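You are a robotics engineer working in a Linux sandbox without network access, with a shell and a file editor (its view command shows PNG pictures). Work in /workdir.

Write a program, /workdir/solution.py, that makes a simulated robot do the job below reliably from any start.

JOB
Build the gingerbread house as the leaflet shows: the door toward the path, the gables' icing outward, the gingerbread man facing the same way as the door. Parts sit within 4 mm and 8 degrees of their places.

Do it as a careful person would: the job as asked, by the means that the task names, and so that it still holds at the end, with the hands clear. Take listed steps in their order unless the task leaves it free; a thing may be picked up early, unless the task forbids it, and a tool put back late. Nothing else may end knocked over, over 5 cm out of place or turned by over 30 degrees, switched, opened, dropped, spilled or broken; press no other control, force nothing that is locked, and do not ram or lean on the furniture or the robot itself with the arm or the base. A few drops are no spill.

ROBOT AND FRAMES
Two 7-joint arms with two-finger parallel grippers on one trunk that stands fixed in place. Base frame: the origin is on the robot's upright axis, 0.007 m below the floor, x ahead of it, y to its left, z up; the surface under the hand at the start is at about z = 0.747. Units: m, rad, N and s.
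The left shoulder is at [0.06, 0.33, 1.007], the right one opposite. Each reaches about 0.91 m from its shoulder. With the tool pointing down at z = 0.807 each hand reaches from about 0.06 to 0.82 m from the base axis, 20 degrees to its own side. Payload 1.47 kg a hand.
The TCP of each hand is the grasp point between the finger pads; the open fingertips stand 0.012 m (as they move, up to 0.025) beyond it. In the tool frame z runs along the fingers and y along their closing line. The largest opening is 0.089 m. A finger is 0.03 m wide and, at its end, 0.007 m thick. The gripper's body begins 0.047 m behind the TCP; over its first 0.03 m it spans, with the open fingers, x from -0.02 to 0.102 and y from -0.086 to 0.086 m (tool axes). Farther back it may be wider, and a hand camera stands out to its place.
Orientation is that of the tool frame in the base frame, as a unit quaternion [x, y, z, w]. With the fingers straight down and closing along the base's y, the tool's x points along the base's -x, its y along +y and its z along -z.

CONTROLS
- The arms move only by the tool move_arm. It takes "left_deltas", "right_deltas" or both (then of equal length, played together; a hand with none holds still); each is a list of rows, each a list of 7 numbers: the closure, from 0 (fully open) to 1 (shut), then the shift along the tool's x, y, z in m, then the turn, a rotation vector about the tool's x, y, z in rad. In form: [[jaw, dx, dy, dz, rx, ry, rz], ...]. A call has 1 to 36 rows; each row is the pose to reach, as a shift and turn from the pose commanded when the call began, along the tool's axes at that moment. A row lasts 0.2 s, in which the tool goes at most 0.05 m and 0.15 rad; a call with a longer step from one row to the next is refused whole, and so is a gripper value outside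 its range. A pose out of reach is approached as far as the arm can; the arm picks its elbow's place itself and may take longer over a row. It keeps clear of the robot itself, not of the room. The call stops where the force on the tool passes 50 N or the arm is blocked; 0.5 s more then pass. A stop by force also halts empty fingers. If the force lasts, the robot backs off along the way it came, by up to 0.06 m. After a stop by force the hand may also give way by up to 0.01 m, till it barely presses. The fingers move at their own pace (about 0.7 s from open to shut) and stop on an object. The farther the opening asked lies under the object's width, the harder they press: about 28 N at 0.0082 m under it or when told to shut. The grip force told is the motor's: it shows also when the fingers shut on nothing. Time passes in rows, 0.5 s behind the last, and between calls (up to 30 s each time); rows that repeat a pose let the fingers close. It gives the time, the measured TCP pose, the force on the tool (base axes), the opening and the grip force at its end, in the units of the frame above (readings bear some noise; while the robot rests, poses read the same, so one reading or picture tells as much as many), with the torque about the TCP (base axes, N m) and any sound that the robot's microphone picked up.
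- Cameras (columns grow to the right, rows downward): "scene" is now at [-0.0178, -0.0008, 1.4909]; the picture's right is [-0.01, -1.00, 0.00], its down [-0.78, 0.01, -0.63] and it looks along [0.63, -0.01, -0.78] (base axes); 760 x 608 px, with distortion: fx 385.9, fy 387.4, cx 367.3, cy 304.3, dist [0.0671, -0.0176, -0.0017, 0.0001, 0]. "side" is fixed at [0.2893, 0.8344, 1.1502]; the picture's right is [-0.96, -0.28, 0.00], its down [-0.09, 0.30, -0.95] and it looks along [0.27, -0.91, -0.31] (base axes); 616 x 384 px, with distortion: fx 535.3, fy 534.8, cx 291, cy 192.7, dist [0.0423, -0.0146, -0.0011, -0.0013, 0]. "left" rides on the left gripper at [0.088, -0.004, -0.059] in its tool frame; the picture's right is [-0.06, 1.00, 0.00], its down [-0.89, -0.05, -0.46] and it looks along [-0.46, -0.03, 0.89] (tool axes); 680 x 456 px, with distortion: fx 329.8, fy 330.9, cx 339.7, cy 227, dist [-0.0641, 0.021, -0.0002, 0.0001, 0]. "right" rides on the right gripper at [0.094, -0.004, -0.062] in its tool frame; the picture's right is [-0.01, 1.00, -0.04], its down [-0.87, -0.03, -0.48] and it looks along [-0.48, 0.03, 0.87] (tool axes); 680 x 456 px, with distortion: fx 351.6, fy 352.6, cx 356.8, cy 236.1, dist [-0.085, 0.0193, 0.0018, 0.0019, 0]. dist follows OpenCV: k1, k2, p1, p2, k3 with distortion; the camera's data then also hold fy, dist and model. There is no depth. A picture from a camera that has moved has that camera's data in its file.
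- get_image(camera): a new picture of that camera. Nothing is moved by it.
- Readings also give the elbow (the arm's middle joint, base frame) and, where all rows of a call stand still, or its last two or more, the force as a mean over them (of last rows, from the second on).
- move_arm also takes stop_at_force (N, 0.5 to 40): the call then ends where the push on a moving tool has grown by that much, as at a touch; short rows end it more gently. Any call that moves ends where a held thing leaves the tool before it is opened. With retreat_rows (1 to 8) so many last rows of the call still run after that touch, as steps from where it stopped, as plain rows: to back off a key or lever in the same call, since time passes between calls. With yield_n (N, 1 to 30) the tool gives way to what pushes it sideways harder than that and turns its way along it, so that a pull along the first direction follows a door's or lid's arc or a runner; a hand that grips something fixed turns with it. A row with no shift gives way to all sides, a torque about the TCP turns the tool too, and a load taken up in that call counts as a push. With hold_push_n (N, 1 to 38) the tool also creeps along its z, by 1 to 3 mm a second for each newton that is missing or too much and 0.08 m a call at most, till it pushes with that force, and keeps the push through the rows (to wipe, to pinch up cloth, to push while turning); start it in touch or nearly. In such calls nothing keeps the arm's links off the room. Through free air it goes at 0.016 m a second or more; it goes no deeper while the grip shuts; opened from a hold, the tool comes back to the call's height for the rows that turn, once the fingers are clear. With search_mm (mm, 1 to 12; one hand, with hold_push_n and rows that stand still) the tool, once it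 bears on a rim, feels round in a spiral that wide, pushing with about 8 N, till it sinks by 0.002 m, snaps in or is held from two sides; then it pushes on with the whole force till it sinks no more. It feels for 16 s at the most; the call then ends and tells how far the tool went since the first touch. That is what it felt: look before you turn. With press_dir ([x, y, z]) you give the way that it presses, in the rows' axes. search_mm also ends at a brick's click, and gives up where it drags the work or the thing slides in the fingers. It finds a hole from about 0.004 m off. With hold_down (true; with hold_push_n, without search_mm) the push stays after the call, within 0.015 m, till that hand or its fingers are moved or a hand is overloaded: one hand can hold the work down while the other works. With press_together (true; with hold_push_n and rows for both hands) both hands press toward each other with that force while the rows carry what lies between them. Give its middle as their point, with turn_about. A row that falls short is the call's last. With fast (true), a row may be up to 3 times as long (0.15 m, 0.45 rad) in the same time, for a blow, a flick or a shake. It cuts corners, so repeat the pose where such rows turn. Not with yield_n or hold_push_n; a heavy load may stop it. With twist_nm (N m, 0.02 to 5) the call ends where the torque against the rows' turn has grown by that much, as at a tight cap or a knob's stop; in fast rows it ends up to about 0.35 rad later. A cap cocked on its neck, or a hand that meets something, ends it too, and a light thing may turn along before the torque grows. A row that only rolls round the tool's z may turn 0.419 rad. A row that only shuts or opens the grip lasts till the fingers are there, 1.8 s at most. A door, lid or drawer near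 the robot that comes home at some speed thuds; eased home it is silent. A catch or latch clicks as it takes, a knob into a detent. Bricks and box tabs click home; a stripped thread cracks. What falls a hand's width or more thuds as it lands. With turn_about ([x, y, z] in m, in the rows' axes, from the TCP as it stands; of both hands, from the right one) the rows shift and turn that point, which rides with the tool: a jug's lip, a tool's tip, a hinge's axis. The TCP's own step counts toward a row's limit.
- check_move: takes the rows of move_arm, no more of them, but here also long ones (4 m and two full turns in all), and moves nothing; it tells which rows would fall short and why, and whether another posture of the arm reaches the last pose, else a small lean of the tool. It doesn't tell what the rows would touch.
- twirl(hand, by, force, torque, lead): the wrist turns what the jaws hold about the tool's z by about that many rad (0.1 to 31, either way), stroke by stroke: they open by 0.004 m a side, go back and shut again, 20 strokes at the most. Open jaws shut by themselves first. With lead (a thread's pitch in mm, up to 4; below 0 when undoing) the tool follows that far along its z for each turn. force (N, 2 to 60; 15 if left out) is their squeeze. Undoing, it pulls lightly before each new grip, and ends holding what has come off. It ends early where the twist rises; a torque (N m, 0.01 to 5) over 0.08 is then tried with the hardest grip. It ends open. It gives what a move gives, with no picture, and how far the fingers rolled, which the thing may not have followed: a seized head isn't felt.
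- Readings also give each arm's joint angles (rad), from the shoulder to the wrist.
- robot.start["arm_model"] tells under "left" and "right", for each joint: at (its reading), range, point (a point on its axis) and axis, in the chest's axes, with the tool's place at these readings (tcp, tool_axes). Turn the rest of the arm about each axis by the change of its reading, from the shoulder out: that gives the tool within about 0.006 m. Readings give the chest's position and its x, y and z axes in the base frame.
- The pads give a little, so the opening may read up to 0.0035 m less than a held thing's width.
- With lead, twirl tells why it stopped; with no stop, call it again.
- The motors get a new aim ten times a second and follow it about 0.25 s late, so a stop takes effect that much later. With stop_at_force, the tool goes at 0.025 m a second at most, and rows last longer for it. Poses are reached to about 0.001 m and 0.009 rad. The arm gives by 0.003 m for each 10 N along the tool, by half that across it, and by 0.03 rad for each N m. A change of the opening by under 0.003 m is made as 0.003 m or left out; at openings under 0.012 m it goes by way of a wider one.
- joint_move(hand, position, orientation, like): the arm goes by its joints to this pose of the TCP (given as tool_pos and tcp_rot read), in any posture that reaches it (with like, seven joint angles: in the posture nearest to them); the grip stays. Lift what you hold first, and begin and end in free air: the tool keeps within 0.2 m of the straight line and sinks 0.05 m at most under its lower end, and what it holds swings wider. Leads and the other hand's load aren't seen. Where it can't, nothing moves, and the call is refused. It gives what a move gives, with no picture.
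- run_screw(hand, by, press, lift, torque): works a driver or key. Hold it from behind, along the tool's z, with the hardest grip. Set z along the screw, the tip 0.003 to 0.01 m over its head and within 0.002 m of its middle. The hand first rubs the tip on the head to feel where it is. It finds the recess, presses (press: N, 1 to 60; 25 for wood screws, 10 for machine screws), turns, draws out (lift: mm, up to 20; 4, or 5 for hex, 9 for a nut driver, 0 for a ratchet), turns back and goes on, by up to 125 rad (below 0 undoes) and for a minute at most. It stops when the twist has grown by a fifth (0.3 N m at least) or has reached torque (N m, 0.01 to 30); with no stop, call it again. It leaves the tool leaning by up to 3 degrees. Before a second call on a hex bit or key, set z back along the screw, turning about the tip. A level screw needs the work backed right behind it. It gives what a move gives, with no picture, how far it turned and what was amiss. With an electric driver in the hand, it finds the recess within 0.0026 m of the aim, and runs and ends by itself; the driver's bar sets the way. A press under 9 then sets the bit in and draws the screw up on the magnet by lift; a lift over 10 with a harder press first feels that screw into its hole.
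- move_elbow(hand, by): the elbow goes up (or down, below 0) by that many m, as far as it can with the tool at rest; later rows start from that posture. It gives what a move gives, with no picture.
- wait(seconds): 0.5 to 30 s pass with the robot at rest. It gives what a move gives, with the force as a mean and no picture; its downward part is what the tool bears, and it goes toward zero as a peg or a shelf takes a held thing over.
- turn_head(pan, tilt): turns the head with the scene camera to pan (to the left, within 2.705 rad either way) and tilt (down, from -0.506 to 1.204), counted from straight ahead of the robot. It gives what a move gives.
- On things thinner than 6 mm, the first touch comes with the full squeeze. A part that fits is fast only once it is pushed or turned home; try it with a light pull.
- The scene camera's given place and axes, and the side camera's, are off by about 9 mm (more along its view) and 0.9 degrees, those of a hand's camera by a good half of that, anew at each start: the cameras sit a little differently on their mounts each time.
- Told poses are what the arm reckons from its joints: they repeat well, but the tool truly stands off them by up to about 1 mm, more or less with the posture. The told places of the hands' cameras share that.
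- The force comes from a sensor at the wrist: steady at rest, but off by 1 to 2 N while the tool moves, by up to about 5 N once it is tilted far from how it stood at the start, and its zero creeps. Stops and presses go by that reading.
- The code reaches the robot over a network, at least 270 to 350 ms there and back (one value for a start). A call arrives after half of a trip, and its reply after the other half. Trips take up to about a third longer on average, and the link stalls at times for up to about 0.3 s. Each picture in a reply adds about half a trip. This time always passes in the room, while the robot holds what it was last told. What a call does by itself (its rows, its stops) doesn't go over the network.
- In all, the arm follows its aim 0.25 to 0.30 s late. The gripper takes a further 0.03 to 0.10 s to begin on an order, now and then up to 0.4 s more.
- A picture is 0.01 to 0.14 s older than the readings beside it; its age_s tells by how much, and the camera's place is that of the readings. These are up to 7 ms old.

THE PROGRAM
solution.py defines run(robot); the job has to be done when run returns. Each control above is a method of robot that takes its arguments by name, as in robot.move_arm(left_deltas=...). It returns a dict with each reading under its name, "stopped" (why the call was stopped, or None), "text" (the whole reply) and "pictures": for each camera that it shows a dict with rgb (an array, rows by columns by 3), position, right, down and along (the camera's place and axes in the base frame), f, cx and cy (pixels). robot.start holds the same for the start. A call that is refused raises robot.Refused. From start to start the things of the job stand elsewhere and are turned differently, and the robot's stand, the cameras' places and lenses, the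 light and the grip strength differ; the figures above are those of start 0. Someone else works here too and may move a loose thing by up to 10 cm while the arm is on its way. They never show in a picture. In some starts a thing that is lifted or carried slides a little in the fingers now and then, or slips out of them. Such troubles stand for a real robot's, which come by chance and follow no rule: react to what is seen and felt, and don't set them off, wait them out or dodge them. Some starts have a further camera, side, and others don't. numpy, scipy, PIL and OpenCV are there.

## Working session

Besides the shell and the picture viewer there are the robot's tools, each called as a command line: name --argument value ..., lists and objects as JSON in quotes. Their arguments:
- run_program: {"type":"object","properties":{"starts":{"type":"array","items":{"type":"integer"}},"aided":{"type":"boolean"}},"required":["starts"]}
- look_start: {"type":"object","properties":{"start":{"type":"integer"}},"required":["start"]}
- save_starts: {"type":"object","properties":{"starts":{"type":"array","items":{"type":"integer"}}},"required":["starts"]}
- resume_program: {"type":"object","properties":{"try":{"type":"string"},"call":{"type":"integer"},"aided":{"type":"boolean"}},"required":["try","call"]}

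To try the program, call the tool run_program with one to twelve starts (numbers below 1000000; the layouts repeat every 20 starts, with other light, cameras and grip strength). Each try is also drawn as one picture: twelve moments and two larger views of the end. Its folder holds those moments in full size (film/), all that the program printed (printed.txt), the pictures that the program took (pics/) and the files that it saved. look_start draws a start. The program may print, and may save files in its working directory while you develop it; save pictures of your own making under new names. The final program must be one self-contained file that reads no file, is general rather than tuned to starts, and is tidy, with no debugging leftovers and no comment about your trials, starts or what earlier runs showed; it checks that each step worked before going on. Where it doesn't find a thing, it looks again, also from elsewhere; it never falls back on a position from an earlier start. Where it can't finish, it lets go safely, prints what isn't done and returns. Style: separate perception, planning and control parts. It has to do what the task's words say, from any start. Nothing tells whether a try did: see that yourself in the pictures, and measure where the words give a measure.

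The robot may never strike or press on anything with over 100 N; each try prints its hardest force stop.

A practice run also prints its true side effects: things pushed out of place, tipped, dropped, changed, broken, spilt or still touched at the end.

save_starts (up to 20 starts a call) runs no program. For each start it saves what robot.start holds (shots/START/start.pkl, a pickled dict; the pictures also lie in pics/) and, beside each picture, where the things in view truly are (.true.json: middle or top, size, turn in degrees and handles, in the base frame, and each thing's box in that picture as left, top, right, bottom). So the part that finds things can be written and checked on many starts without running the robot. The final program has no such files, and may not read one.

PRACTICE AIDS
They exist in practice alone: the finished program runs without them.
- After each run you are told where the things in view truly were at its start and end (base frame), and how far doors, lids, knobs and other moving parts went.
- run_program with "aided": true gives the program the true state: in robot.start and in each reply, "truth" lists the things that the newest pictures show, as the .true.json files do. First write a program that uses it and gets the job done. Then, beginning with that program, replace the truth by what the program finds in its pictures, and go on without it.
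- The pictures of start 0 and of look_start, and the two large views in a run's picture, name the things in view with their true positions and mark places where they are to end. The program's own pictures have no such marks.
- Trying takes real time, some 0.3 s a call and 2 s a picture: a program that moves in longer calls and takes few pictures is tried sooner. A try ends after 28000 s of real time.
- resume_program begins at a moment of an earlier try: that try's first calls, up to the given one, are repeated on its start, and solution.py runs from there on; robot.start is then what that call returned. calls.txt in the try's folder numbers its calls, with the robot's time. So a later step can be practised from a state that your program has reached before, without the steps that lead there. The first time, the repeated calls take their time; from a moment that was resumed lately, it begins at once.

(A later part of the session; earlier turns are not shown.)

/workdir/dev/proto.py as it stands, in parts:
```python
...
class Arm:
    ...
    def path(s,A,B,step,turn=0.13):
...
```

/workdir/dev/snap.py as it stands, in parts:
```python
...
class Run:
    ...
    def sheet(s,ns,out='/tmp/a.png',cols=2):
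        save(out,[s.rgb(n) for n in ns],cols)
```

```bash
cd /workdir && cat src/60_job.py dev/trace.py build.py
```

```text
# Shifts (along and across the part) to try, in turn, when it lands on a rim.
FEELING = ((0, 0), (0, 1), (0, -1), (1, 0), (-1, 0), (1, 1), (-1, -1), (1, -1), (-1, 1), (0, 2), (0, -2), (2, 0),
           (-2, 0))


class Builder:
    """Fills the places in the leaflet's order, one checked move at a time."""

    def __init__(self, robot):
        self.scene = Scene(table=0.745, unseen=0.17)
        self.arms = Arms(robot, self.scene)
        self.surveyor = Surveyor(robot, self.scene, self.arms)
        self.held = None  # the part in the fingers, with its pose in the tool frame
        self.failures = []  # moves that went wrong

    def build(self):
        for arm in self.arms.both.values():
            arm.unwind()
            self.arms.park(arm)
        self.surveyor.find_fixtures()
        self.surveyor.search()
        attempts = [0] * len(STEPS)
        while None in self.scene.house() or not self.inspect():
            step = self.scene.house().index(None)
            attempts[step] += 1
            if attempts[step] > 9:
                raise Trouble(f"the {STEPS[step][0].name} would not go in its place")
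            self.advance(step)

    def advance(self, step):
        """Moves a part into the step's place, or to where it can be gripped better, or out of the way."""
        move = self.choose(step, self.failures) or self.choose(step, [])
        if move is None:
            raise Trouble(f"the {STEPS[step][0].name} cannot be gripped where it is")
        arm = self.arms.both[move.side]
        try:
            self.take(arm, move)
            self.put(arm, move)
        except Trouble as trouble:
            print(f"{move.part.shape.name}: {trouble}")
            self.failures.append(move)
            self.recover(arm, move)
        else:
            self.check(arm, move.part)

    def choose(self, step, avoided):
        """The best move that its arm can make and that is unlike the avoided ones, or None."""
        refused = []
        for move in next_moves(self.scene, step):
            if len(refused) < 25 and not any(map(move.resembles, refused + avoided)):
                arm = self.arms.take_turn(move.side)
                if arm.can_follow(trial_path(arm.side, arm.aim, move.tools)):
                    return move
                refused.append(move)
        return None

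    def take(self, arm, move):
        part, grip = move.part, move.grip
        tool = inverse(part.pose) @ move.origin @ grip.tool
        arm.open(grip.opening)
        self.arms.go(arm, part.pose @ tool @ shift(z=-HOVER))
        for back in (0.038, 0.0):
            if not self.surveyor.confirm(part, [self.surveyor.picture(arm)]):
                part.false_alarms += 1
                raise Trouble("it is not where it was")
            ahead = part.pose @ tool @ shift(z=(inverse(part.pose @ tool) @ arm.aim)[2, 3])
            if arm.follow([ahead, part.pose @ tool @ shift(z=-back)], 0.008, touch=4):
                if length((arm.aim - part.pose @ tool)[:3, 3]) > 0.003:
                    raise Trouble("the fingers met something")
                arm.follow([shift(z=0.001) @ arm.aim])
        if not arm.close_on(grip.width):
            raise Trouble("the fingers missed it")
        x, _, z = (inverse(arm.pose) @ part.pose @ tool)[:3, 3]
        self.scene.parts.remove(part)
        self.held = Thing(squeezed(part.shape, grip), shift(x, 0, z) @ inverse(grip.tool))
        arm.follow([shift(z=LIFT) @ arm.aim], 0.005)

    def tool_for(self, place):
        return place @ inverse(self.held.pose)

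    def load(self, arm):
        return Thing(self.held.shape, arm.pose @ self.held.pose)

    def sight(self, arm, at_base):
        """Measures the held part, and the base with it. The other hand looks too, unless it is parked."""
        scene, surveyor, base = self.scene, self.surveyor, self.scene.fixture(BASE)
        own, *views = [surveyor.picture(hand) for hand in (arm, self.arms.other(arm.side)) if not hand.parked]
        part = self.load(arm)
        for view in views:
            view.visitor = Thing(gripper(round(arm.width, 3), True), arm.pose)
        if at_base and not surveyor.confirm_base([own], [part]):
            surveyor.relocate(base, [own, *views])
            raise Trouble("the base is not where it was")
        for view in views if at_base else ():
            anchor(view, base, [*scene.things(without=[base]), part])
        found = fitted_in_hand(part, arm.pose, [own, *views], scene.things())
        if views and found.score < 0.7 * DOUBTFUL:
            raise Trouble("it does not show as it was gripped")
        self.held.pose = inverse(arm.pose) @ found.pose

    def carry(self, arm, place):
        """Brings the held part to the place; if it touches something on the way, it has slid down."""
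        for _ in range(4):
            if not self.arms.go(self.arms.take_turn(arm.side), self.tool_for(place), self.held.points):
                return
            arm.follow([shift(z=0.012) @ arm.aim], 0.005)
            self.surveyor.call_witness(arm, self.load(arm))
            self.sight(arm, False)
        raise Trouble("it keeps meeting something on its way")

    def put(self, arm, move):
        base, shape = self.scene.fixture(BASE), move.part.shape
        *way, seat = [inverse(base.pose) @ place for place in move.entry]
        self.carry(arm, shift(z=0.02) @ move.entry[0])
        if shape.slim:
            self.surveyor.call_witness(arm, self.load(arm))
        self.sight(arm, move.final)
        tools = [self.tool_for(place) for place in move.entry]
        slid = apart(self.held, Thing(shape, inverse(move.grip.tool))) > 0.005
        if move.final and slid and crowding_along(tools, move.grip, self.scene.points(), self.scene.table) >= IMPOSSIBLE:
            raise Trouble("it has slid too far in the fingers")
        if not arm.can_follow(tools):
            self.arms.take_turn(arm.side)
        for place in way:
            if arm.follow([self.tool_for(base.pose @ place)], 0.006, touch=4):
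                raise Trouble("it met something on its way in")
            self.sight(arm, move.final)
        along, across = {STICK: (0.0006, 0.0006), SIDE_WALL: (0.0004, 0.001)}.get(shape, (0.0015, 0.001))
        for x, y in FEELING:
            aside = pose(position=(base.pose @ seat)[:3, :3] @ (x * along, y * across, 0) * (1, 1, 0))
            height = self.lower(arm, aside @ base.pose @ seat)
            if height < 0.0045 or not move.final:
                break
            arm.follow([shift(z=max(0.003, LIFT - height)) @ arm.aim], 0.004)
            self.sight(arm, True)
        else:
            raise Trouble("it does not go in")
        move.part.pose = base.pose @ seat
        self.scene.parts.append(move.part)
        self.release(arm, move.grip)

    def lower(self, arm, place):
        """Lowers the held part until it touches, and tells how high over the place it stays."""
        tool = self.tool_for(place)
        arm.follow([shift(z=max(0.0, (arm.aim - tool)[2, 3])) @ tool], 0.004)
        if not arm.follow([shift(z=-0.007) @ tool], 0.0012, touch=4):
            raise Trouble("nothing bears it")
        return (arm.pose - tool)[2, 3]

    def release(self, arm, grip):
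        self.held = None
        arm.open(grip.opening)
        arm.follow([arm.aim @ shift(z=-HOVER)], 0.012)

    def recover(self, arm, move):
        """Ends with free fingers and with all parts found."""
        if arm.holding:
            with suppress(Trouble):
                self.set_aside(arm, move)
        near = move.part.middle if self.held is None else self.load(arm).middle
        with suppress(Trouble):
            if arm.holding:
                arm.follow([shift(z=-0.2) @ arm.aim], 0.002, touch=3)
        with suppress(Trouble):
            self.release(arm, move.grip)
        self.surveyor.search(near)

    def set_aside(self, arm, move):
        """Backs out of the entry, and sets the held part down on a free place."""
        self.arms.take_turn(arm.side)
        distances = [apart(self.load(arm), Thing(move.part.shape, place)) for place in move.entry[:-1]]
        if min(distances) < 0.035:
            arm.follow([self.tool_for(place) for place in move.entry[np.argmin(distances)::-1]], 0.006, touch=8)
        move.part.pose = self.load(arm).pose
        for entry in ways_to_set_down(self.scene, move.part, arm.side, move.grip)[:4]:
            if arm.can_follow(trial_path(arm.side, arm.aim, [self.tool_for(entry[-1])])):
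                return self.put(arm, replace(move, entry=entry, final=False))

    def check(self, arm, part):
        """Looks at a part that was just let go, and at its neighbours."""
        scene, surveyor = self.scene, self.surveyor
        outward = part.middle - carried(scene.fixture(BASE).pose, (0, RIDGE_Y - 0.005, 0))
        views = [surveyor.picture(arm)]
        views += surveyor.look(self.arms.take_turn(arm.side), part.middle, 40, bearing(outward), 0.23)
        surveyor.confirm_base(views)
        doubted = surveyor.confirm(part, views) is False
        if not doubted and mistaken(part, views, scene.things(without=[part])):
            scene.parts = [other for other in scene.parts
                           if other is not part and {other.shape, part.shape} != set(GABLES)]
        neighbours = [other for other in scene.parts if 0 < length(other.middle - part.middle) < 0.12]
        if doubted or scene.missing() or any(surveyor.seems_moved(other, views) for other in neighbours):
            surveyor.search(part.middle)

    def inspect(self):
        """Looks at the house from all sides, and tells whether all parts are in their places."""
        self.surveyor.search(carried(self.scene.fixture(BASE).pose, (0, RIDGE_Y / 2, 0)))
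        return None not in self.scene.house()

    def finish(self):
        for arm in self.arms.both.values():
            with suppress(Trouble):
                self.arms.park(arm)
        undone = [shape.name for (shape, _), part in zip(STEPS, self.scene.house()) if part is None]
        print("Not in place: " + ", ".join(undone) if undone else "The gingerbread house is built.")


def run(robot):
    builder = Builder(robot)
    try:
        builder.build()
    except Trouble as trouble:
        print(f"Stopped: {trouble}.")
    builder.finish()
import pickle as _pk, time as _time, traceback as _tb
np.set_printoptions(precision=1,suppress=True,linewidth=200)
_LOG=[];_S=dict(t=0,n=0,truth=None,q={},b=None,wait=0);_PICS={};_SNAP=[]
def log(*a): _LOG.append('%d %.0f '%(_S['n'],_S['t'])+' '.join(' '.join(map(str,a)).split()))
def _q(side): return 'q%s'%np.array(_S['q'].get(side,[]))
class Recorder:
    def __init__(s,robot): s.r=robot;s.start=robot.start;s.Refused=robot.Refused;s.rec=[]
    def __getattr__(s,name):
        def f(**kw):
            _S['n']+=1;t=_time.time()
            try: rep=getattr(s.r,name)(**kw)
            except s.Refused as e: log('REFUSED',e);raise
            _S['wait']+=_time.time()-t
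            s.rec.append((_S['n'],name,kw,{k:v for k,v in rep.items() if k not in('pictures',)}));_S['t']=rep.get('time',_S['t'])
            if name=='joint_move': log('untwist',kw['hand'],_q(kw['hand']),'>',np.array(rep[kw['hand']+'_joint angles']))
            for side in SHOULDERS:
                if side+'_joint angles' in rep: _S['q'][side]=rep[side+'_joint angles']
            if name=='get_image':
                _S['truth']=rep.get('truth');p=rep['pictures'][kw['camera']]
                _PICS[_S['n']]=dict(p,cam=kw['camera'],rgb=cv2.imencode('.webp',p['rgb'],[cv2.IMWRITE_WEBP_QUALITY,101])[1] if 0 else cv2.imencode('.png',p['rgb'],[cv2.IMWRITE_PNG_COMPRESSION,1])[1])
            if name=='check_move' and 'fall short' in rep['text']:
                x=rep['text'];log('veto',x[:5],x[x.find('(')+1:].split(';')[0].replace('(1 is at the shoulder)',''),_q(x.split()[0]))
            if name!='check_move':
                snd=[l for l in rep['text'].split('\n') if 'sound' in l.lower() or 'heard' in l.lower()]
                if snd or (rep.get('stopped') and 'as much as' not in rep['stopped']) or 'out of reach' in rep['text']: log('!!',rep.get('stopped'),snd,'OOR' if 'out of reach' in rep['text'] else '')
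            return rep
        return f
def _snap(kind,views=(),**extra):
    sc=_S['b'].scene
    _SNAP.append(dict(kind=kind,n=_S['n'],table=sc.table,unseen=sc.unseen,fixtures=[(t.shape.name,t.pose) for t in sc.fixtures],parts=[(t.shape.name,t.pose) for t in sc.parts],
        views=[(v.n,v.told,v.visitor.pose if v.visitor else None) for v in views],truth=_S['truth'],**extra))
def _vs(thing):
    c=[t for t in _S['truth'] or [] if t['name'].split()[-1]==thing.shape.name.split()[-1]]
    if not c: return 'tilt %.1f'%np.degrees(np.arccos(min(1,thing.pose[2,2])))
    t=min(c,key=lambda t:length(t['centre']-thing.middle))
    return 'T-me %s tilt %d/%.1f'%(((t['centre']-thing.middle)@thing.pose[:3,:3]*1e3),t.get('tilt',0),np.degrees(np.arccos(min(1,thing.pose[2,2]))))
def _d(a,b,c,R):
    d=difference(a,b,c);return '%s%s'%(d[:3]@R*1e3,np.degrees(d[3:]@R))
def _wrap(cls,name):
    def deco(g):
        f=getattr(cls,name) if cls else globals()[name]
        def h(*a,**k): return g(f,*a,**k)
        setattr(cls,name,h) if cls else globals().__setitem__(name,h)
    return deco
@_wrap(Builder,'build')
def _(f,s): _S['b']=s;return f(s)
@_wrap(View,'__init__')
def _(f,s,p,c,hand=None):
    f(s,p,c,hand);s.n=_S['n']
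    if hand: _PICS[s.n].update(tool=hand.pose,width=_S['b'].arms.both[_PICS[s.n]['cam']].width)
@_wrap(Builder,'choose')
def _(f,s,step,*a):
    log('=====',step,STEPS[step][0].name);_snap('plan',step=step);t=_time.time();m=f(s,step,*a)
    if m is None: log('NO MOVE');return m
    T=m.origin@m.grip.tool;U=m.entry[-1]@m.grip.tool
    log('plan',m.side,m.part.shape.name,'w%.0f pen%.1f cost %.1f tilt %.0f>%.0f'%(m.grip.width*1e3,m.grip.penalty,m.cost,np.degrees(np.arccos(-T[2,2].clip(-1,1))),np.degrees(np.arccos(-U[2,2].clip(-1,1)))),'from',m.part.middle*1e3,'' if m.final else 'REGRIP %s'%(m.entry[-1][:3,3]*1e3),'%.0fs'%(_time.time()-t),_q(m.side));return m
@_wrap(None,'refitted')
def _(f,th,views,others):
    _snap('refit',views,name=th.shape.name,pose=th.pose);r=f(th,views,others);log('refit',th.shape.name,len(views),'%.2f'%r.score,_d(r.pose,th.pose,th.middle,th.pose[:3,:3]),_vs(r));return r
@_wrap(None,'refitted_fixture')
def _(f,th,views,*a):
    r=f(th,views,*a);log('fixture',th.shape.name,len(views),'%.2f'%r.score,_d(r.pose,th.pose,th.middle,th.pose[:3,:3]));return r
@_wrap(None,'fitted_in_hand')
def _(f,th,tool,views,others):
    _snap('hand',views,name=th.shape.name,pose=th.pose,tool=tool,edges=th.shape.edges);r=f(th,tool,views,others);log('hand',len(views),'%.2f'%r.score,_d(r.pose,th.pose,th.middle,th.pose[:3,:3]),_vs(r));return r
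@_wrap(None,'mistaken')
def _(f,th,views,others):
    r=f(th,views,others)
    if len(th.shape.icing): log('icing',r,'%.1f'%icing_evidence(th,views,others),[round(float(w.score),1) for s in (GABLES if th.shape in GABLES else [th.shape]) for w in decorations(th,s,views,others)])
    return r
@_wrap(Surveyor,'confirm_base')
def _(f,s,views,o=()):
    b=s.scene.fixture(BASE);P=b.pose;_snap('base',views);r=f(s,views,o);log('base',r,'%.2f'%support(b,views,[*s.scene.things(without=[b]),*o]),_d(b.pose,P,b.middle,P[:3,:3]));return r
@_wrap(Builder,'lower')
def _(f,s,arm,place):
    r=f(s,arm,place);log('lower %.1f'%(r*1e3),'err',_d(arm.pose@s.held.pose,place,place[:3,3],place[:3,:3]),_q(arm.side));return r
@_wrap(Arm,'close_on')
def _(f,s,w):
    r=f(s,w);log('close',r,s.width,s.squeeze);return r
@_wrap(Arms,'go')
def _(f,s,arm,target,load=None):
    r=f(s,arm,target,load)
    if load is not None: log('carry','TOUCHED' if r else 'ok',arm.pose[:3,3]*1e3)
    return r
@_wrap(Surveyor,'scan')
def _(f,s,frame,*a):
    old=list(s.scene.parts);r=f(s,frame,*a);_snap('scan',r[0],corners=r[1])
    log('scan',frame[:3,3]*1e3,len(r[0]),'lost',[p.shape.name for p in old if p not in s.scene.parts]);return r
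@_wrap(None,'find_parts')
def _(f,scene,views,corners,*a):
    old=list(scene.parts);t=_time.time();f(scene,views,corners,*a);log('stage',a,'%.0fs'%(_time.time()-t))
    for p in scene.parts:
        if p not in old: log('found',p.shape.name,p.middle*1e3,'up',p.pose[2,:3].round(2).tolist(),'%.2f %.2f'%(support(p,views,scene.things(without=[p])),p.score))
@_wrap(None,'anchor')
def _(f,view,base,others):
    P=view.told;f(view,base,others);log('anchor',_d(view.told,P,base.middle,base.pose[:3,:3]),'slant %.0f'%np.degrees(np.arccos(-view.pose[2,2])))
@_wrap(Trouble,'__init__')
def _(f,s,*a): log('TROUBLE',*a);return f(s,*a)
@_wrap(Builder,'finish')
def _(f,s):
    b=s.scene.fixture(BASE)
    log('final',[(sh.name[:4],((p.middle-carried(b.pose@pl,sh.middle))@b.pose[:3,:3]*1e3).round(1).tolist()) for (sh,pl),p in zip(STEPS,s.scene.house()) if p])
    return f(s)
_run=run
def run(robot):
    r=Recorder(robot);t=_time.time()
    try: _run(r)
    except Exception: _LOG.append(_tb.format_exc());print(_tb.format_exc()[-600:])
    finally:
        log('END real %.0f waiting %.0f pics %d'%(_time.time()-t,_S['wait'],len(_PICS)));open('log.txt','w').write('\n'.join(_LOG)+'\n');sv=_S['b'].surveyor
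        _pk.dump(dict(rec=r.rec,snaps=_SNAP,cams={k:(c.correction,c.white) for k,c in sv.cameras.items()},mounts=sv.mounts),open('rec.pkl','wb'))
        ks=list(_PICS)
        for i in range(0,len(ks),50): _pk.dump({k:_PICS[k] for k in ks[i:i+50]},open('pics%d.pkl'%(i//50),'wb'))
import glob,sys
def text(extra=()):
    return ''.join(open(f).read() for f in sorted(glob.glob('/workdir/src/*.py'))).rstrip()+'\n'+''.join('\n\n'+open(f).read() for f in extra)
if __name__=='__main__':
    open('/workdir/solution.py','w').write(text(sys.argv[1:]))
open('/workdir/dev/lib.py','w').write(text())
```

```bash
cd /workdir && python3 build.py dev/trace.py && python3 -c "import solution" && cp -r src /tmp/src_027 && df -h /workdir | tail -1
```

```text
/dev/vda        252G  4.0G   78G   5% /
```

run_program --starts '[3,9,6,0,2,4]' --aided true

```text
start 3: the program ran to its end; ended at 1242 s after 579 calls; force stops 0; side effects: none; picture: runs/027_start3/film.png
truly, at the start (base frame, m): house base middle [0.479, -0.007, 0.758], turned -80.0 degrees; door gable middle [0.507, 0.231, 0.808], turned -78.0 degrees; window gable middle [0.463, 0.243, 0.808], turned -85.0 degrees; side wall middle [0.352, 0.233, 0.789], turned 95.0 degrees; roof panel middle [0.398, -0.254, 0.769], turned 108.0 degrees; side wall middle [0.383, 0.243, 0.789], turned 102.0 degrees; roof panel middle [0.534, -0.207, 0.769], turned -85.0 degrees; gingerbread chimney middle [0.401, -0.367, 0.776], turned 51.0 degrees; gingerbread tree middle [0.303, 0.186, 0.792], turned 95.0 degrees; gingerbread man middle [0.313, 0.256, 0.789], turned 102.0 degrees; peppermint stick middle [0.462, -0.327, 0.783], turned 99.0 degrees; peppermint stick middle [0.562, -0.287, 0.783], turned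 -38.0 degrees; gingerbread board middle [0.414, 0.239, 0.756], turned -85.0 degrees; roof board middle [0.475, -0.263, 0.758], turned -82.0 degrees; gingerbread leaflet middle [0.775, -0.037, 0.879], turned -90.0 degrees
truly, at the end (base frame, m): house base middle [0.477, -0.007, 0.758], turned -80.0 degrees; door gable middle [0.457, -0.01, 0.809], turned -80.0 degrees; window gable middle [0.555, 0.006, 0.809], turned 100.0 degrees; side wall middle [0.498, 0.044, 0.79], turned -171.0 degrees; roof panel middle [0.513, -0.039, 0.851], turned -80.0 degrees; side wall middle [0.513, -0.047, 0.79], turned -170.0 degrees; roof panel middle [0.5, 0.036, 0.851], turned -80.0 degrees; gingerbread chimney middle [0.507, -0.002, 0.883], turned -80.0 degrees; gingerbread tree middle [0.432, 0.078, 0.793], turned -80.0 degrees; gingerbread man middle [0.463, -0.102, 0.79], turned -80.0 degrees; peppermint stick middle [0.399, 0.017, 0.784], turned -131.0 degrees; peppermint stick middle [0.475, -0.144, 0.752], turned 92.0 degrees; gingerbread board middle [0.414, 0.239, 0.756], turned -85.0 degrees; roof board middle [0.475, -0.263, 0.758], turned -82.0 degrees
window gable: the part slipped out of the fingers
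roof panel: the part slipped out of the fingers
roof panel: the part slipped out of the fingers
peppermint stick: the part slipped out of the fingers
Stopped: the peppermint stick cannot be gripped where it is.
Not in place: peppermint stick

start 9: the program ran to its end; ended at 1096 s after 510 calls; force stops 0; side effects: none; picture: runs/027_start9/film.png
truly, at the start (base frame, m): house base middle [0.516, -0.011, 0.743], turned -94.0 degrees; door gable middle [0.467, 0.232, 0.793], turned 99.0 degrees; window gable middle [0.507, 0.231, 0.793], turned 90.0 degrees; side wall middle [0.356, 0.215, 0.774], turned 99.0 degrees; roof panel middle [0.417, -0.262, 0.754], turned 87.0 degrees; side wall middle [0.392, 0.212, 0.774], turned 102.0 degrees; roof panel middle [0.593, -0.267, 0.754], turned -110.0 degrees; gingerbread chimney middle [0.384, -0.346, 0.761], turned 111.0 degrees; gingerbread tree middle [0.31, 0.165, 0.777], turned 100.0 degrees; gingerbread man middle [0.297, 0.248, 0.774], turned -81.0 degrees; peppermint stick middle [0.48, -0.346, 0.768], turned 24.0 degrees; peppermint stick middle [0.559, -0.352, 0.768], turned 125.0 degrees; gingerbread board middle [0.417, 0.224, 0.741], turned -81.0 degrees; roof board middle [0.491, -0.287, 0.743], turned -84.0 degrees; gingerbread leaflet middle [0.773, 0.0, 0.864], turned -90.0 degrees
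truly, at the end (base frame, m): house base middle [0.516, -0.011, 0.743], turned -94.0 degrees; door gable middle [0.497, -0.01, 0.794], turned -94.0 degrees; window gable middle [0.596, -0.017, 0.794], turned 86.0 degrees; side wall middle [0.55, 0.033, 0.775], turned 176.0 degrees; roof panel middle [0.548, 0.024, 0.836], turned 86.0 degrees; side wall middle [0.543, -0.06, 0.775], turned 176.0 degrees; roof panel middle [0.544, -0.052, 0.836], turned 86.0 degrees; gingerbread chimney middle [0.547, -0.014, 0.867], turned -94.0 degrees; gingerbread tree middle [0.493, 0.083, 0.778], turned -93.0 degrees; gingerbread man middle [0.481, -0.101, 0.775], turned -94.0 degrees; peppermint stick middle [0.447, 0.03, 0.769], turned 137.0 degrees; peppermint stick middle [0.442, -0.043, 0.769], turned -89.0 degrees; roof board middle [0.491, -0.287, 0.743], turned -84.0 degrees; gingerbread board middle [0.417, 0.224, 0.741], turned -81.0 degrees
The gingerbread house is built.

start 6: the program ran to its end; ended at 1298 s after 597 calls; force stops 0; side effects: none; picture: runs/027_start6/film.png
truly, at the start (base frame, m): house base middle [0.492, -0.096, 0.76], turned -101.0 degrees; door gable middle [0.558, 0.147, 0.81], turned -90.0 degrees; window gable middle [0.478, 0.148, 0.81], turned -90.0 degrees; side wall middle [0.381, 0.146, 0.791], turned 90.0 degrees; roof panel middle [0.371, -0.37, 0.771], turned 22.0 degrees; side wall middle [0.435, 0.147, 0.791], turned 90.0 degrees; roof panel middle [0.517, -0.346, 0.771], turned -56.0 degrees; gingerbread chimney middle [0.306, -0.442, 0.778], turned 145.0 degrees; gingerbread tree middle [0.328, 0.104, 0.794], turned 90.0 degrees; gingerbread man middle [0.328, 0.188, 0.791], turned 90.0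 degrees; peppermint stick middle [0.412, -0.452, 0.785], turned 169.0 degrees; peppermint stick middle [0.506, -0.435, 0.785], turned 98.0 degrees; gingerbread board middle [0.443, 0.147, 0.758], turned -90.0 degrees; roof board middle [0.415, -0.371, 0.76], turned -90.0 degrees; gingerbread leaflet middle [0.764, -0.158, 0.881], turned -83.0 degrees
truly, at the end (base frame, m): house base middle [0.492, -0.097, 0.76], turned -101.0 degrees; door gable middle [0.473, -0.093, 0.811], turned -101.0 degrees; window gable middle [0.57, -0.113, 0.811], turned 79.0 degrees; side wall middle [0.513, -0.149, 0.792], turned -11.0 degrees; roof panel middle [0.515, -0.141, 0.853], turned -101.0 degrees; side wall middle [0.532, -0.058, 0.792], turned -12.0 degrees; roof panel middle [0.53, -0.066, 0.853], turned -101.0 degrees; gingerbread chimney middle [0.522, -0.103, 0.885], turned -101.0 degrees; gingerbread tree middle [0.481, 0.0, 0.795], turned -101.0 degrees; gingerbread man middle [0.444, -0.181, 0.792], turned -101.0 degrees; peppermint stick middle [0.415, -0.118, 0.786], turned 69.0 degrees; peppermint stick middle [0.429, -0.047, 0.786], turned -155.0 degrees; roof board middle [0.414, -0.371, 0.76], turned -90.0 degrees
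side wall: it is not where it was
side wall: it met something on its way in
The gingerbread house is built.

start 0: the program ran to its end; ended at 1074 s after 482 calls; force stops 0; side effects: none; picture: runs/027_start0/film.png
truly, at the start (base frame, m): house base middle [0.598, 0.034, 0.759], turned 108.0 degrees; door gable middle [0.681, 0.278, 0.809], turned 93.0 degrees; window gable middle [0.633, 0.284, 0.809], turned 94.0 degrees; side wall middle [0.521, 0.275, 0.79], turned -86.0 degrees; roof panel middle [0.466, -0.208, 0.77], turned -150.0 degrees; side wall middle [0.575, 0.279, 0.79], turned 94.0 degrees; roof panel middle [0.622, -0.209, 0.77], turned -101.0 degrees; gingerbread chimney middle [0.444, -0.325, 0.772], turned 85.0 degrees; gingerbread tree middle [0.471, 0.229, 0.793], turned -86.0 degrees; gingerbread man middle [0.465, 0.313, 0.79], turned -86.0 degrees; peppermint stick middle [0.55, -0.318, 0.784], turned 152.0 degrees; peppermint stick middle [0.611, -0.327, 0.784], turned -2.0 degrees; roof board middle [0.554, -0.238, 0.759], turned -98.0 degrees; gingerbread board middle [0.583, 0.28, 0.757], turned -86.0 degrees
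truly, at the end (base frame, m): house base middle [0.598, 0.034, 0.759], turned 108.0 degrees; door gable middle [0.616, 0.039, 0.81], turned 108.0 degrees; window gable middle [0.523, 0.009, 0.81], turned -72.0 degrees; side wall middle [0.555, 0.069, 0.791], turned 18.0 degrees; roof panel middle [0.558, 0.06, 0.852], turned -72.0 degrees; side wall middle [0.583, -0.02, 0.791], turned -162.0 degrees; roof panel middle [0.582, -0.012, 0.852], turned 108.0 degrees; gingerbread chimney middle [0.57, 0.024, 0.884], turned 108.0 degrees; gingerbread tree middle [0.655, -0.045, 0.794], turned -72.0 degrees; gingerbread man middle [0.599, 0.13, 0.791], turned 108.0 degrees; peppermint stick middle [0.656, 0.09, 0.785], turned 141.0 degrees; peppermint stick middle [0.678, 0.022, 0.785], turned -134.0 degrees
The gingerbread house is built.

start 2: the program ran to its end; ended at 1361 s after 624 calls; force stops 0; side effects: none; picture: runs/027_start2/film.png
truly, at the start (base frame, m): house base middle [0.646, 0.046, 0.759], turned -101.0 degrees; door gable middle [0.607, 0.282, 0.808], turned 81.0 degrees; window gable middle [0.693, 0.278, 0.808], turned 88.0 degrees; side wall middle [0.516, 0.284, 0.79], turned 88.0 degrees; roof panel middle [0.497, -0.177, 0.769], turned 60.0 degrees; side wall middle [0.57, 0.283, 0.79], turned 88.0 degrees; roof panel middle [0.645, -0.217, 0.769], turned 70.0 degrees; gingerbread chimney middle [0.446, -0.232, 0.776], turned 60.0 degrees; gingerbread tree middle [0.465, 0.328, 0.793], turned 88.0 degrees; gingerbread man middle [0.462, 0.244, 0.79], turned 88.0 degrees; peppermint stick middle [0.556, -0.246, 0.783], turned -109.0 degrees; peppermint stick middle [0.606, -0.279, 0.783], turned 56.0 degrees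; gingerbread board middle [0.578, 0.282, 0.757], turned -92.0 degrees; roof board middle [0.567, -0.215, 0.758], turned -112.0 degrees
truly, at the end (base frame, m): house base middle [0.646, 0.046, 0.759], turned -101.0 degrees; door gable middle [0.627, 0.05, 0.809], turned -101.0 degrees; window gable middle [0.724, 0.032, 0.809], turned 79.0 degrees; side wall middle [0.684, 0.086, 0.791], turned -10.0 degrees; roof panel middle [0.682, 0.079, 0.851], turned 79.0 degrees; side wall middle [0.667, -0.005, 0.791], turned -11.0 degrees; roof panel middle [0.669, 0.004, 0.852], turned -101.0 degrees; gingerbread chimney middle [0.676, 0.041, 0.883], turned -101.0 degrees; gingerbread tree middle [0.634, 0.142, 0.794], turned -101.0 degrees; gingerbread man middle [0.599, -0.039, 0.791], turned -101.0 degrees; peppermint stick middle [0.568, 0.025, 0.784], turned 30.0 degrees; peppermint stick middle [0.582, 0.095, 0.784], turned -75.0 degrees
The gingerbread house is built.

start 4: the program ran to its end; ended at 1531 s after 732 calls; force stops 0; side effects: none; picture: runs/027_start4/film.png
truly, at the start (base frame, m): house base middle [0.626, -0.065, 0.759], turned -92.0 degrees; door gable middle [0.593, 0.198, 0.808], turned 76.0 degrees; window gable middle [0.656, 0.182, 0.808], turned 77.0 degrees; side wall middle [0.484, 0.224, 0.79], turned 76.0 degrees; roof panel middle [0.469, -0.283, 0.769], turned -93.0 degrees; side wall middle [0.537, 0.211, 0.79], turned 75.0 degrees; roof panel middle [0.617, -0.286, 0.769], turned 83.0 degrees; gingerbread chimney middle [0.43, -0.452, 0.76], turned -162.0 degrees; gingerbread tree middle [0.423, 0.196, 0.793], turned 76.0 degrees; gingerbread man middle [0.443, 0.278, 0.79], turned 76.0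 degrees; peppermint stick middle [0.525, -0.392, 0.783], turned 140.0 degrees; peppermint stick middle [0.616, -0.37, 0.783], turned 82.0 degrees; roof board middle [0.553, -0.323, 0.758], turned -93.0 degrees; gingerbread board middle [0.545, 0.209, 0.757], turned -104.0 degrees
truly, at the end (base frame, m): house base middle [0.626, -0.065, 0.759], turned -92.0 degrees; door gable middle [0.606, -0.065, 0.809], turned -92.0 degrees; window gable middle [0.705, -0.068, 0.809], turned 88.0 degrees; side wall middle [0.655, -0.113, 0.791], turned -2.0 degrees; roof panel middle [0.655, -0.104, 0.852], turned 88.0 degrees; side wall middle [0.657, -0.02, 0.791], turned -2.0 degrees; roof panel middle [0.657, -0.028, 0.852], turned 88.0 degrees; gingerbread chimney middle [0.656, -0.067, 0.883], turned -92.0 degrees; gingerbread tree middle [0.599, 0.027, 0.794], turned -91.0 degrees; gingerbread man middle [0.593, -0.156, 0.791], turned -92.0 degrees; peppermint stick middle [0.555, -0.027, 0.784], turned -103.0 degrees; peppermint stick middle [0.553, -0.099, 0.784], turned -40.0 degrees; roof board middle [0.553, -0.323, 0.758], turned -93.0 degrees
door gable: the part slipped out of the fingers
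window gable: it is not where it was
chimney: it is not where it was
gingerbread man: it is not where it was
The gingerbread house is built.
```

```bash
cd /workdir && grep -E '=====|TROUBLE| scan |END|final|!!|TOUCHED|REGRIP|NO MOVE|found|veto' runs/027_start3/log.txt | cut -c1-200
```

```text
66 119 scan [ 475.4 -262.9 755.5] 8 lost []
93 162 scan [412.8 237.9 755.4] 8 lost []
93 162 found roof panel [ 533.8 -206.5 768.4] up [-0.0, 0.0, 1.0] 1.23 0.00
93 162 found roof panel [ 398. -253.4 768.3] up [-0.0, -0.0, 1.0] 1.22 0.00
93 162 found peppermint stick [ 561.8 -286.7 782. ] up [0.01, -0.0, 1.0] 1.15 0.00
93 162 found peppermint stick [ 462.3 -327.1 782.1] up [0.0, -0.0, 1.0] 0.98 0.00
93 162 found chimney [ 400.7 -367.4 775. ] up [-0.01, 0.0, 1.0] 1.13 0.00
93 162 found window gable [463.3 243.3 807.7] up [-0.0, 0.0, 1.0] 1.29 142.59
93 162 found door gable [507. 231.1 807.7] up [-0.0, 0.0, 1.0] 1.32 170.75
93 162 found tree [303.2 186. 791.9] up [-0.0, -0.0, 1.0] 1.11 0.00
93 162 found side wall [383. 243. 789.3] up [0.0, -0.0, 1.0] 0.97 84.01
93 162 found side wall [351.7 232.6 789.1] up [-0.0, 0.0, 1.0] 0.98 83.28
93 162 found gingerbread man [313.3 255.8 789.1] up [0.0, 0.0, 1.0] 1.00 20.22
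93 162 ===== 0 door gable
126 251 ===== 1 window gable
138 283 !! stopped in row 30 (left hand): the held thing left the tool; the commanded pose is now the measured one []
138 283 TROUBLE the part slipped out of the fingers
168 328 scan [522.1 97.3 746.4] 8 lost []
168 328 found window gable [516.7 110.3 808.7] up [-0.0, -0.0, 1.0] 1.07 106.26
168 328 ===== 1 window gable
197 385 ===== 2 side wall
243 483 ===== 3 side wall
279 559 ===== 4 roof panel
292 592 !! stopped in row 6 (right hand): the held thing left the tool; the commanded pose is now the measured one []
292 592 TROUBLE the part slipped out of the fingers
319 634 scan [ 397.5 -252.9 746.4] 8 lost []
319 634 found roof panel [ 397.5 -252.9 768.6] up [-0.0, 0.0, 1.0] 1.23 0.00
319 634 ===== 4 roof panel
343 698 ===== 5 roof panel
354 722 !! stopped in row 7 (right hand): the held thing left the tool; the commanded pose is now the measured one []
354 722 TROUBLE the part slipped out of the fingers
381 762 scan [ 412.2 -237.2 746.4] 8 lost []
381 762 found roof panel [ 407. -241.4 768.3] up [-0.0, 0.0, 1.0] 1.32 0.00
381 762 ===== 5 roof panel
405 820 ===== 6 chimney
430 880 ===== 7 gingerbread man
464 958 ===== 8 tree
503 1043 ===== 9 peppermint stick
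538 1134 ===== 10 peppermint stick
549 1168 !! stopped in row 26 (right hand): the held thing left the tool; the commanded pose is now the measured one []
549 1168 TROUBLE the part slipped out of the fingers
576 1208 scan [ 432.9 -126.5 746.4] 8 lost []
576 1208 found peppermint stick [ 475.4 -142.9 752.8] up [-0.61, -0.79, -0.02] 0.75 0.00
576 1208 ===== 10 peppermint stick
576 1208 NO MOVE
576 1208 ===== 10 peppermint stick
576 1208 NO MOVE
576 1208 TROUBLE the peppermint stick cannot be gripped where it is
576 1208 final [('door', [0.0, -0.4, -0.6]), ('wind', [-0.0, -0.6, -0.2]), ('side', [-1.7, -1.1, -0.9]), ('side', [1.3, -0.2, -0.7]), ('roof', [0.7, -0.1, -1.1]), ('roof', [0.2, 0.9, -0.5]), ('chim', 
579 1242 END real 1448 waiting 1222 pics 155
```

View /workdir/runs/027_start3/film.png

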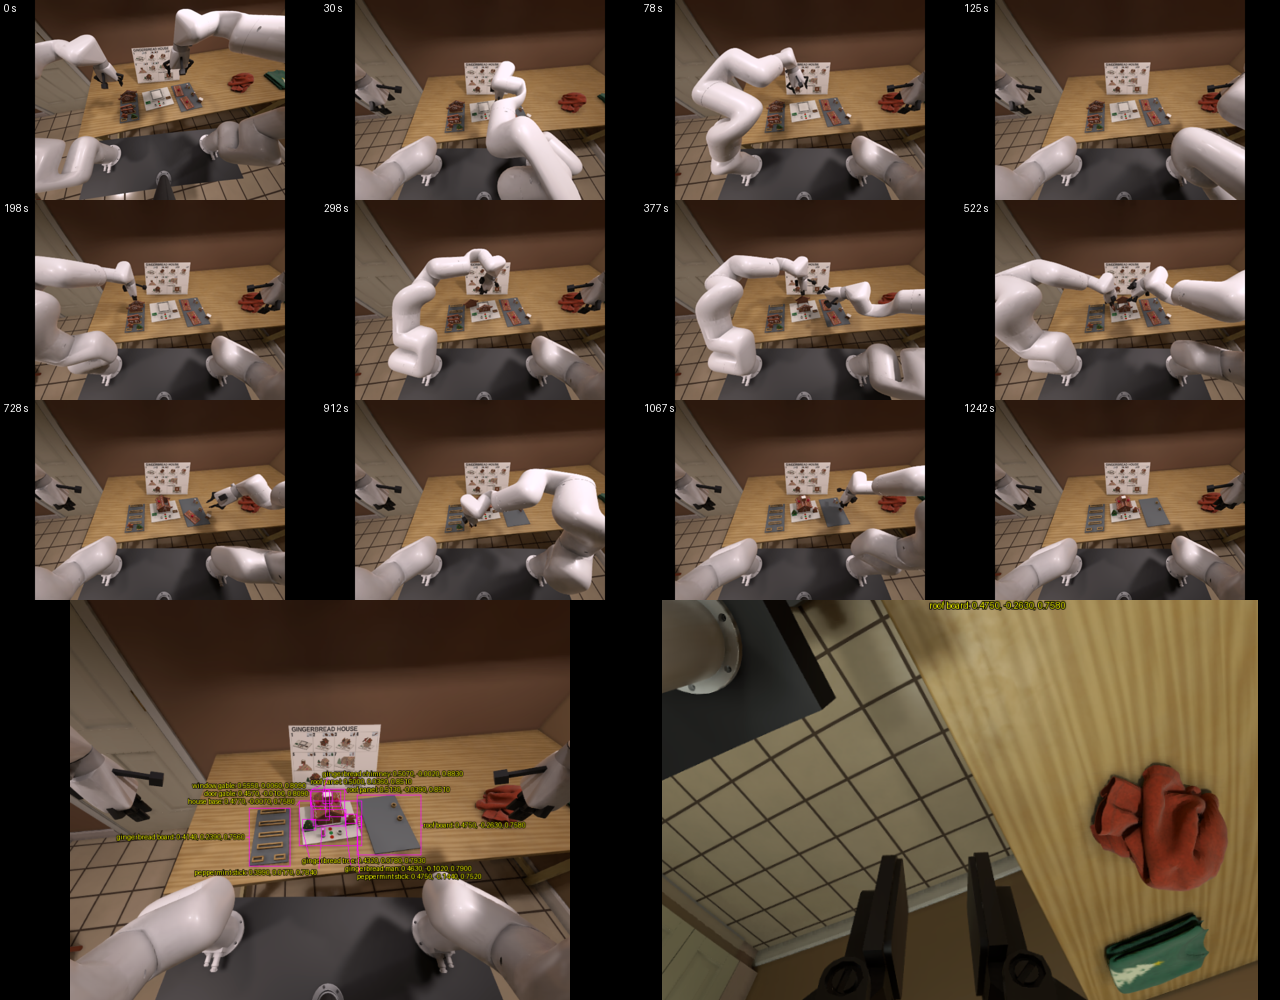

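```bash
cd /workdir && cat dev/snap.py && cat > /tmp/a.py <<'E'
import sys; sys.path.insert(0,'/workdir/dev')
from snap import *
r=Run('027_start3')
s=[s for s in r.snaps if s['kind']=='scan'][-1]
print([v[0] for v in s['views']])
r.sheet([v[0] for v in s['views']][:6])
E
python3 /tmp/a.py
```

```text
from data import *
NAMED={s.name:s for s in SH.values()}
class Run:
    def __init__(s,name):
        s.dir=glob.glob(f'/workdir/runs/{name}')[0];s.__dict__.update(pickle.load(open(s.dir+'/rec.pkl','rb')));s.pics={}
        for f in glob.glob(s.dir+'/pics*.pkl'): s.pics.update(pickle.load(open(f,'rb')))
        s.cameras={k:Camera(*v) for k,v in s.cams.items()}
    def rgb(s,n): return cv2.imdecode(s.pics[n]['rgb'],1)
    def view(s,n,told=None,visitor=None):
        p=s.pics[n];v=View(dict(p,rgb=s.rgb(n)),s.cameras[p['cam']],Thing(gripper(round(p['width'],3),False),p['tool']) if 'tool' in p else None);v.n=n
        if told is not None: v.told=told
        if visitor is not None: v.visitor=Thing(gripper(.008,True),visitor)
        return v
    def find(s,kind,n,name=None): return next(x for x in s.snaps if x['kind']==kind and x['n']==n and name in(None,x.get('name')))
    def get(s,kind,n=None,name=None):
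        x=kind if isinstance(kind,dict) else s.find(kind,n,name)
        sc=Scene(x['table'],[Thing(NAMED[k],P) for k,P in x['fixtures']],[Thing(NAMED[k],P) for k,P in x['parts']],unseen=x['unseen'])
        return sc,[s.view(*v) for v in x['views']],x
    def sheet(s,ns,out='/tmp/a.png',cols=2):
        save(out,[s.rgb(n) for n in ns],cols)
[555, 558, 561, 564, 567, 570, 573, 576]
```

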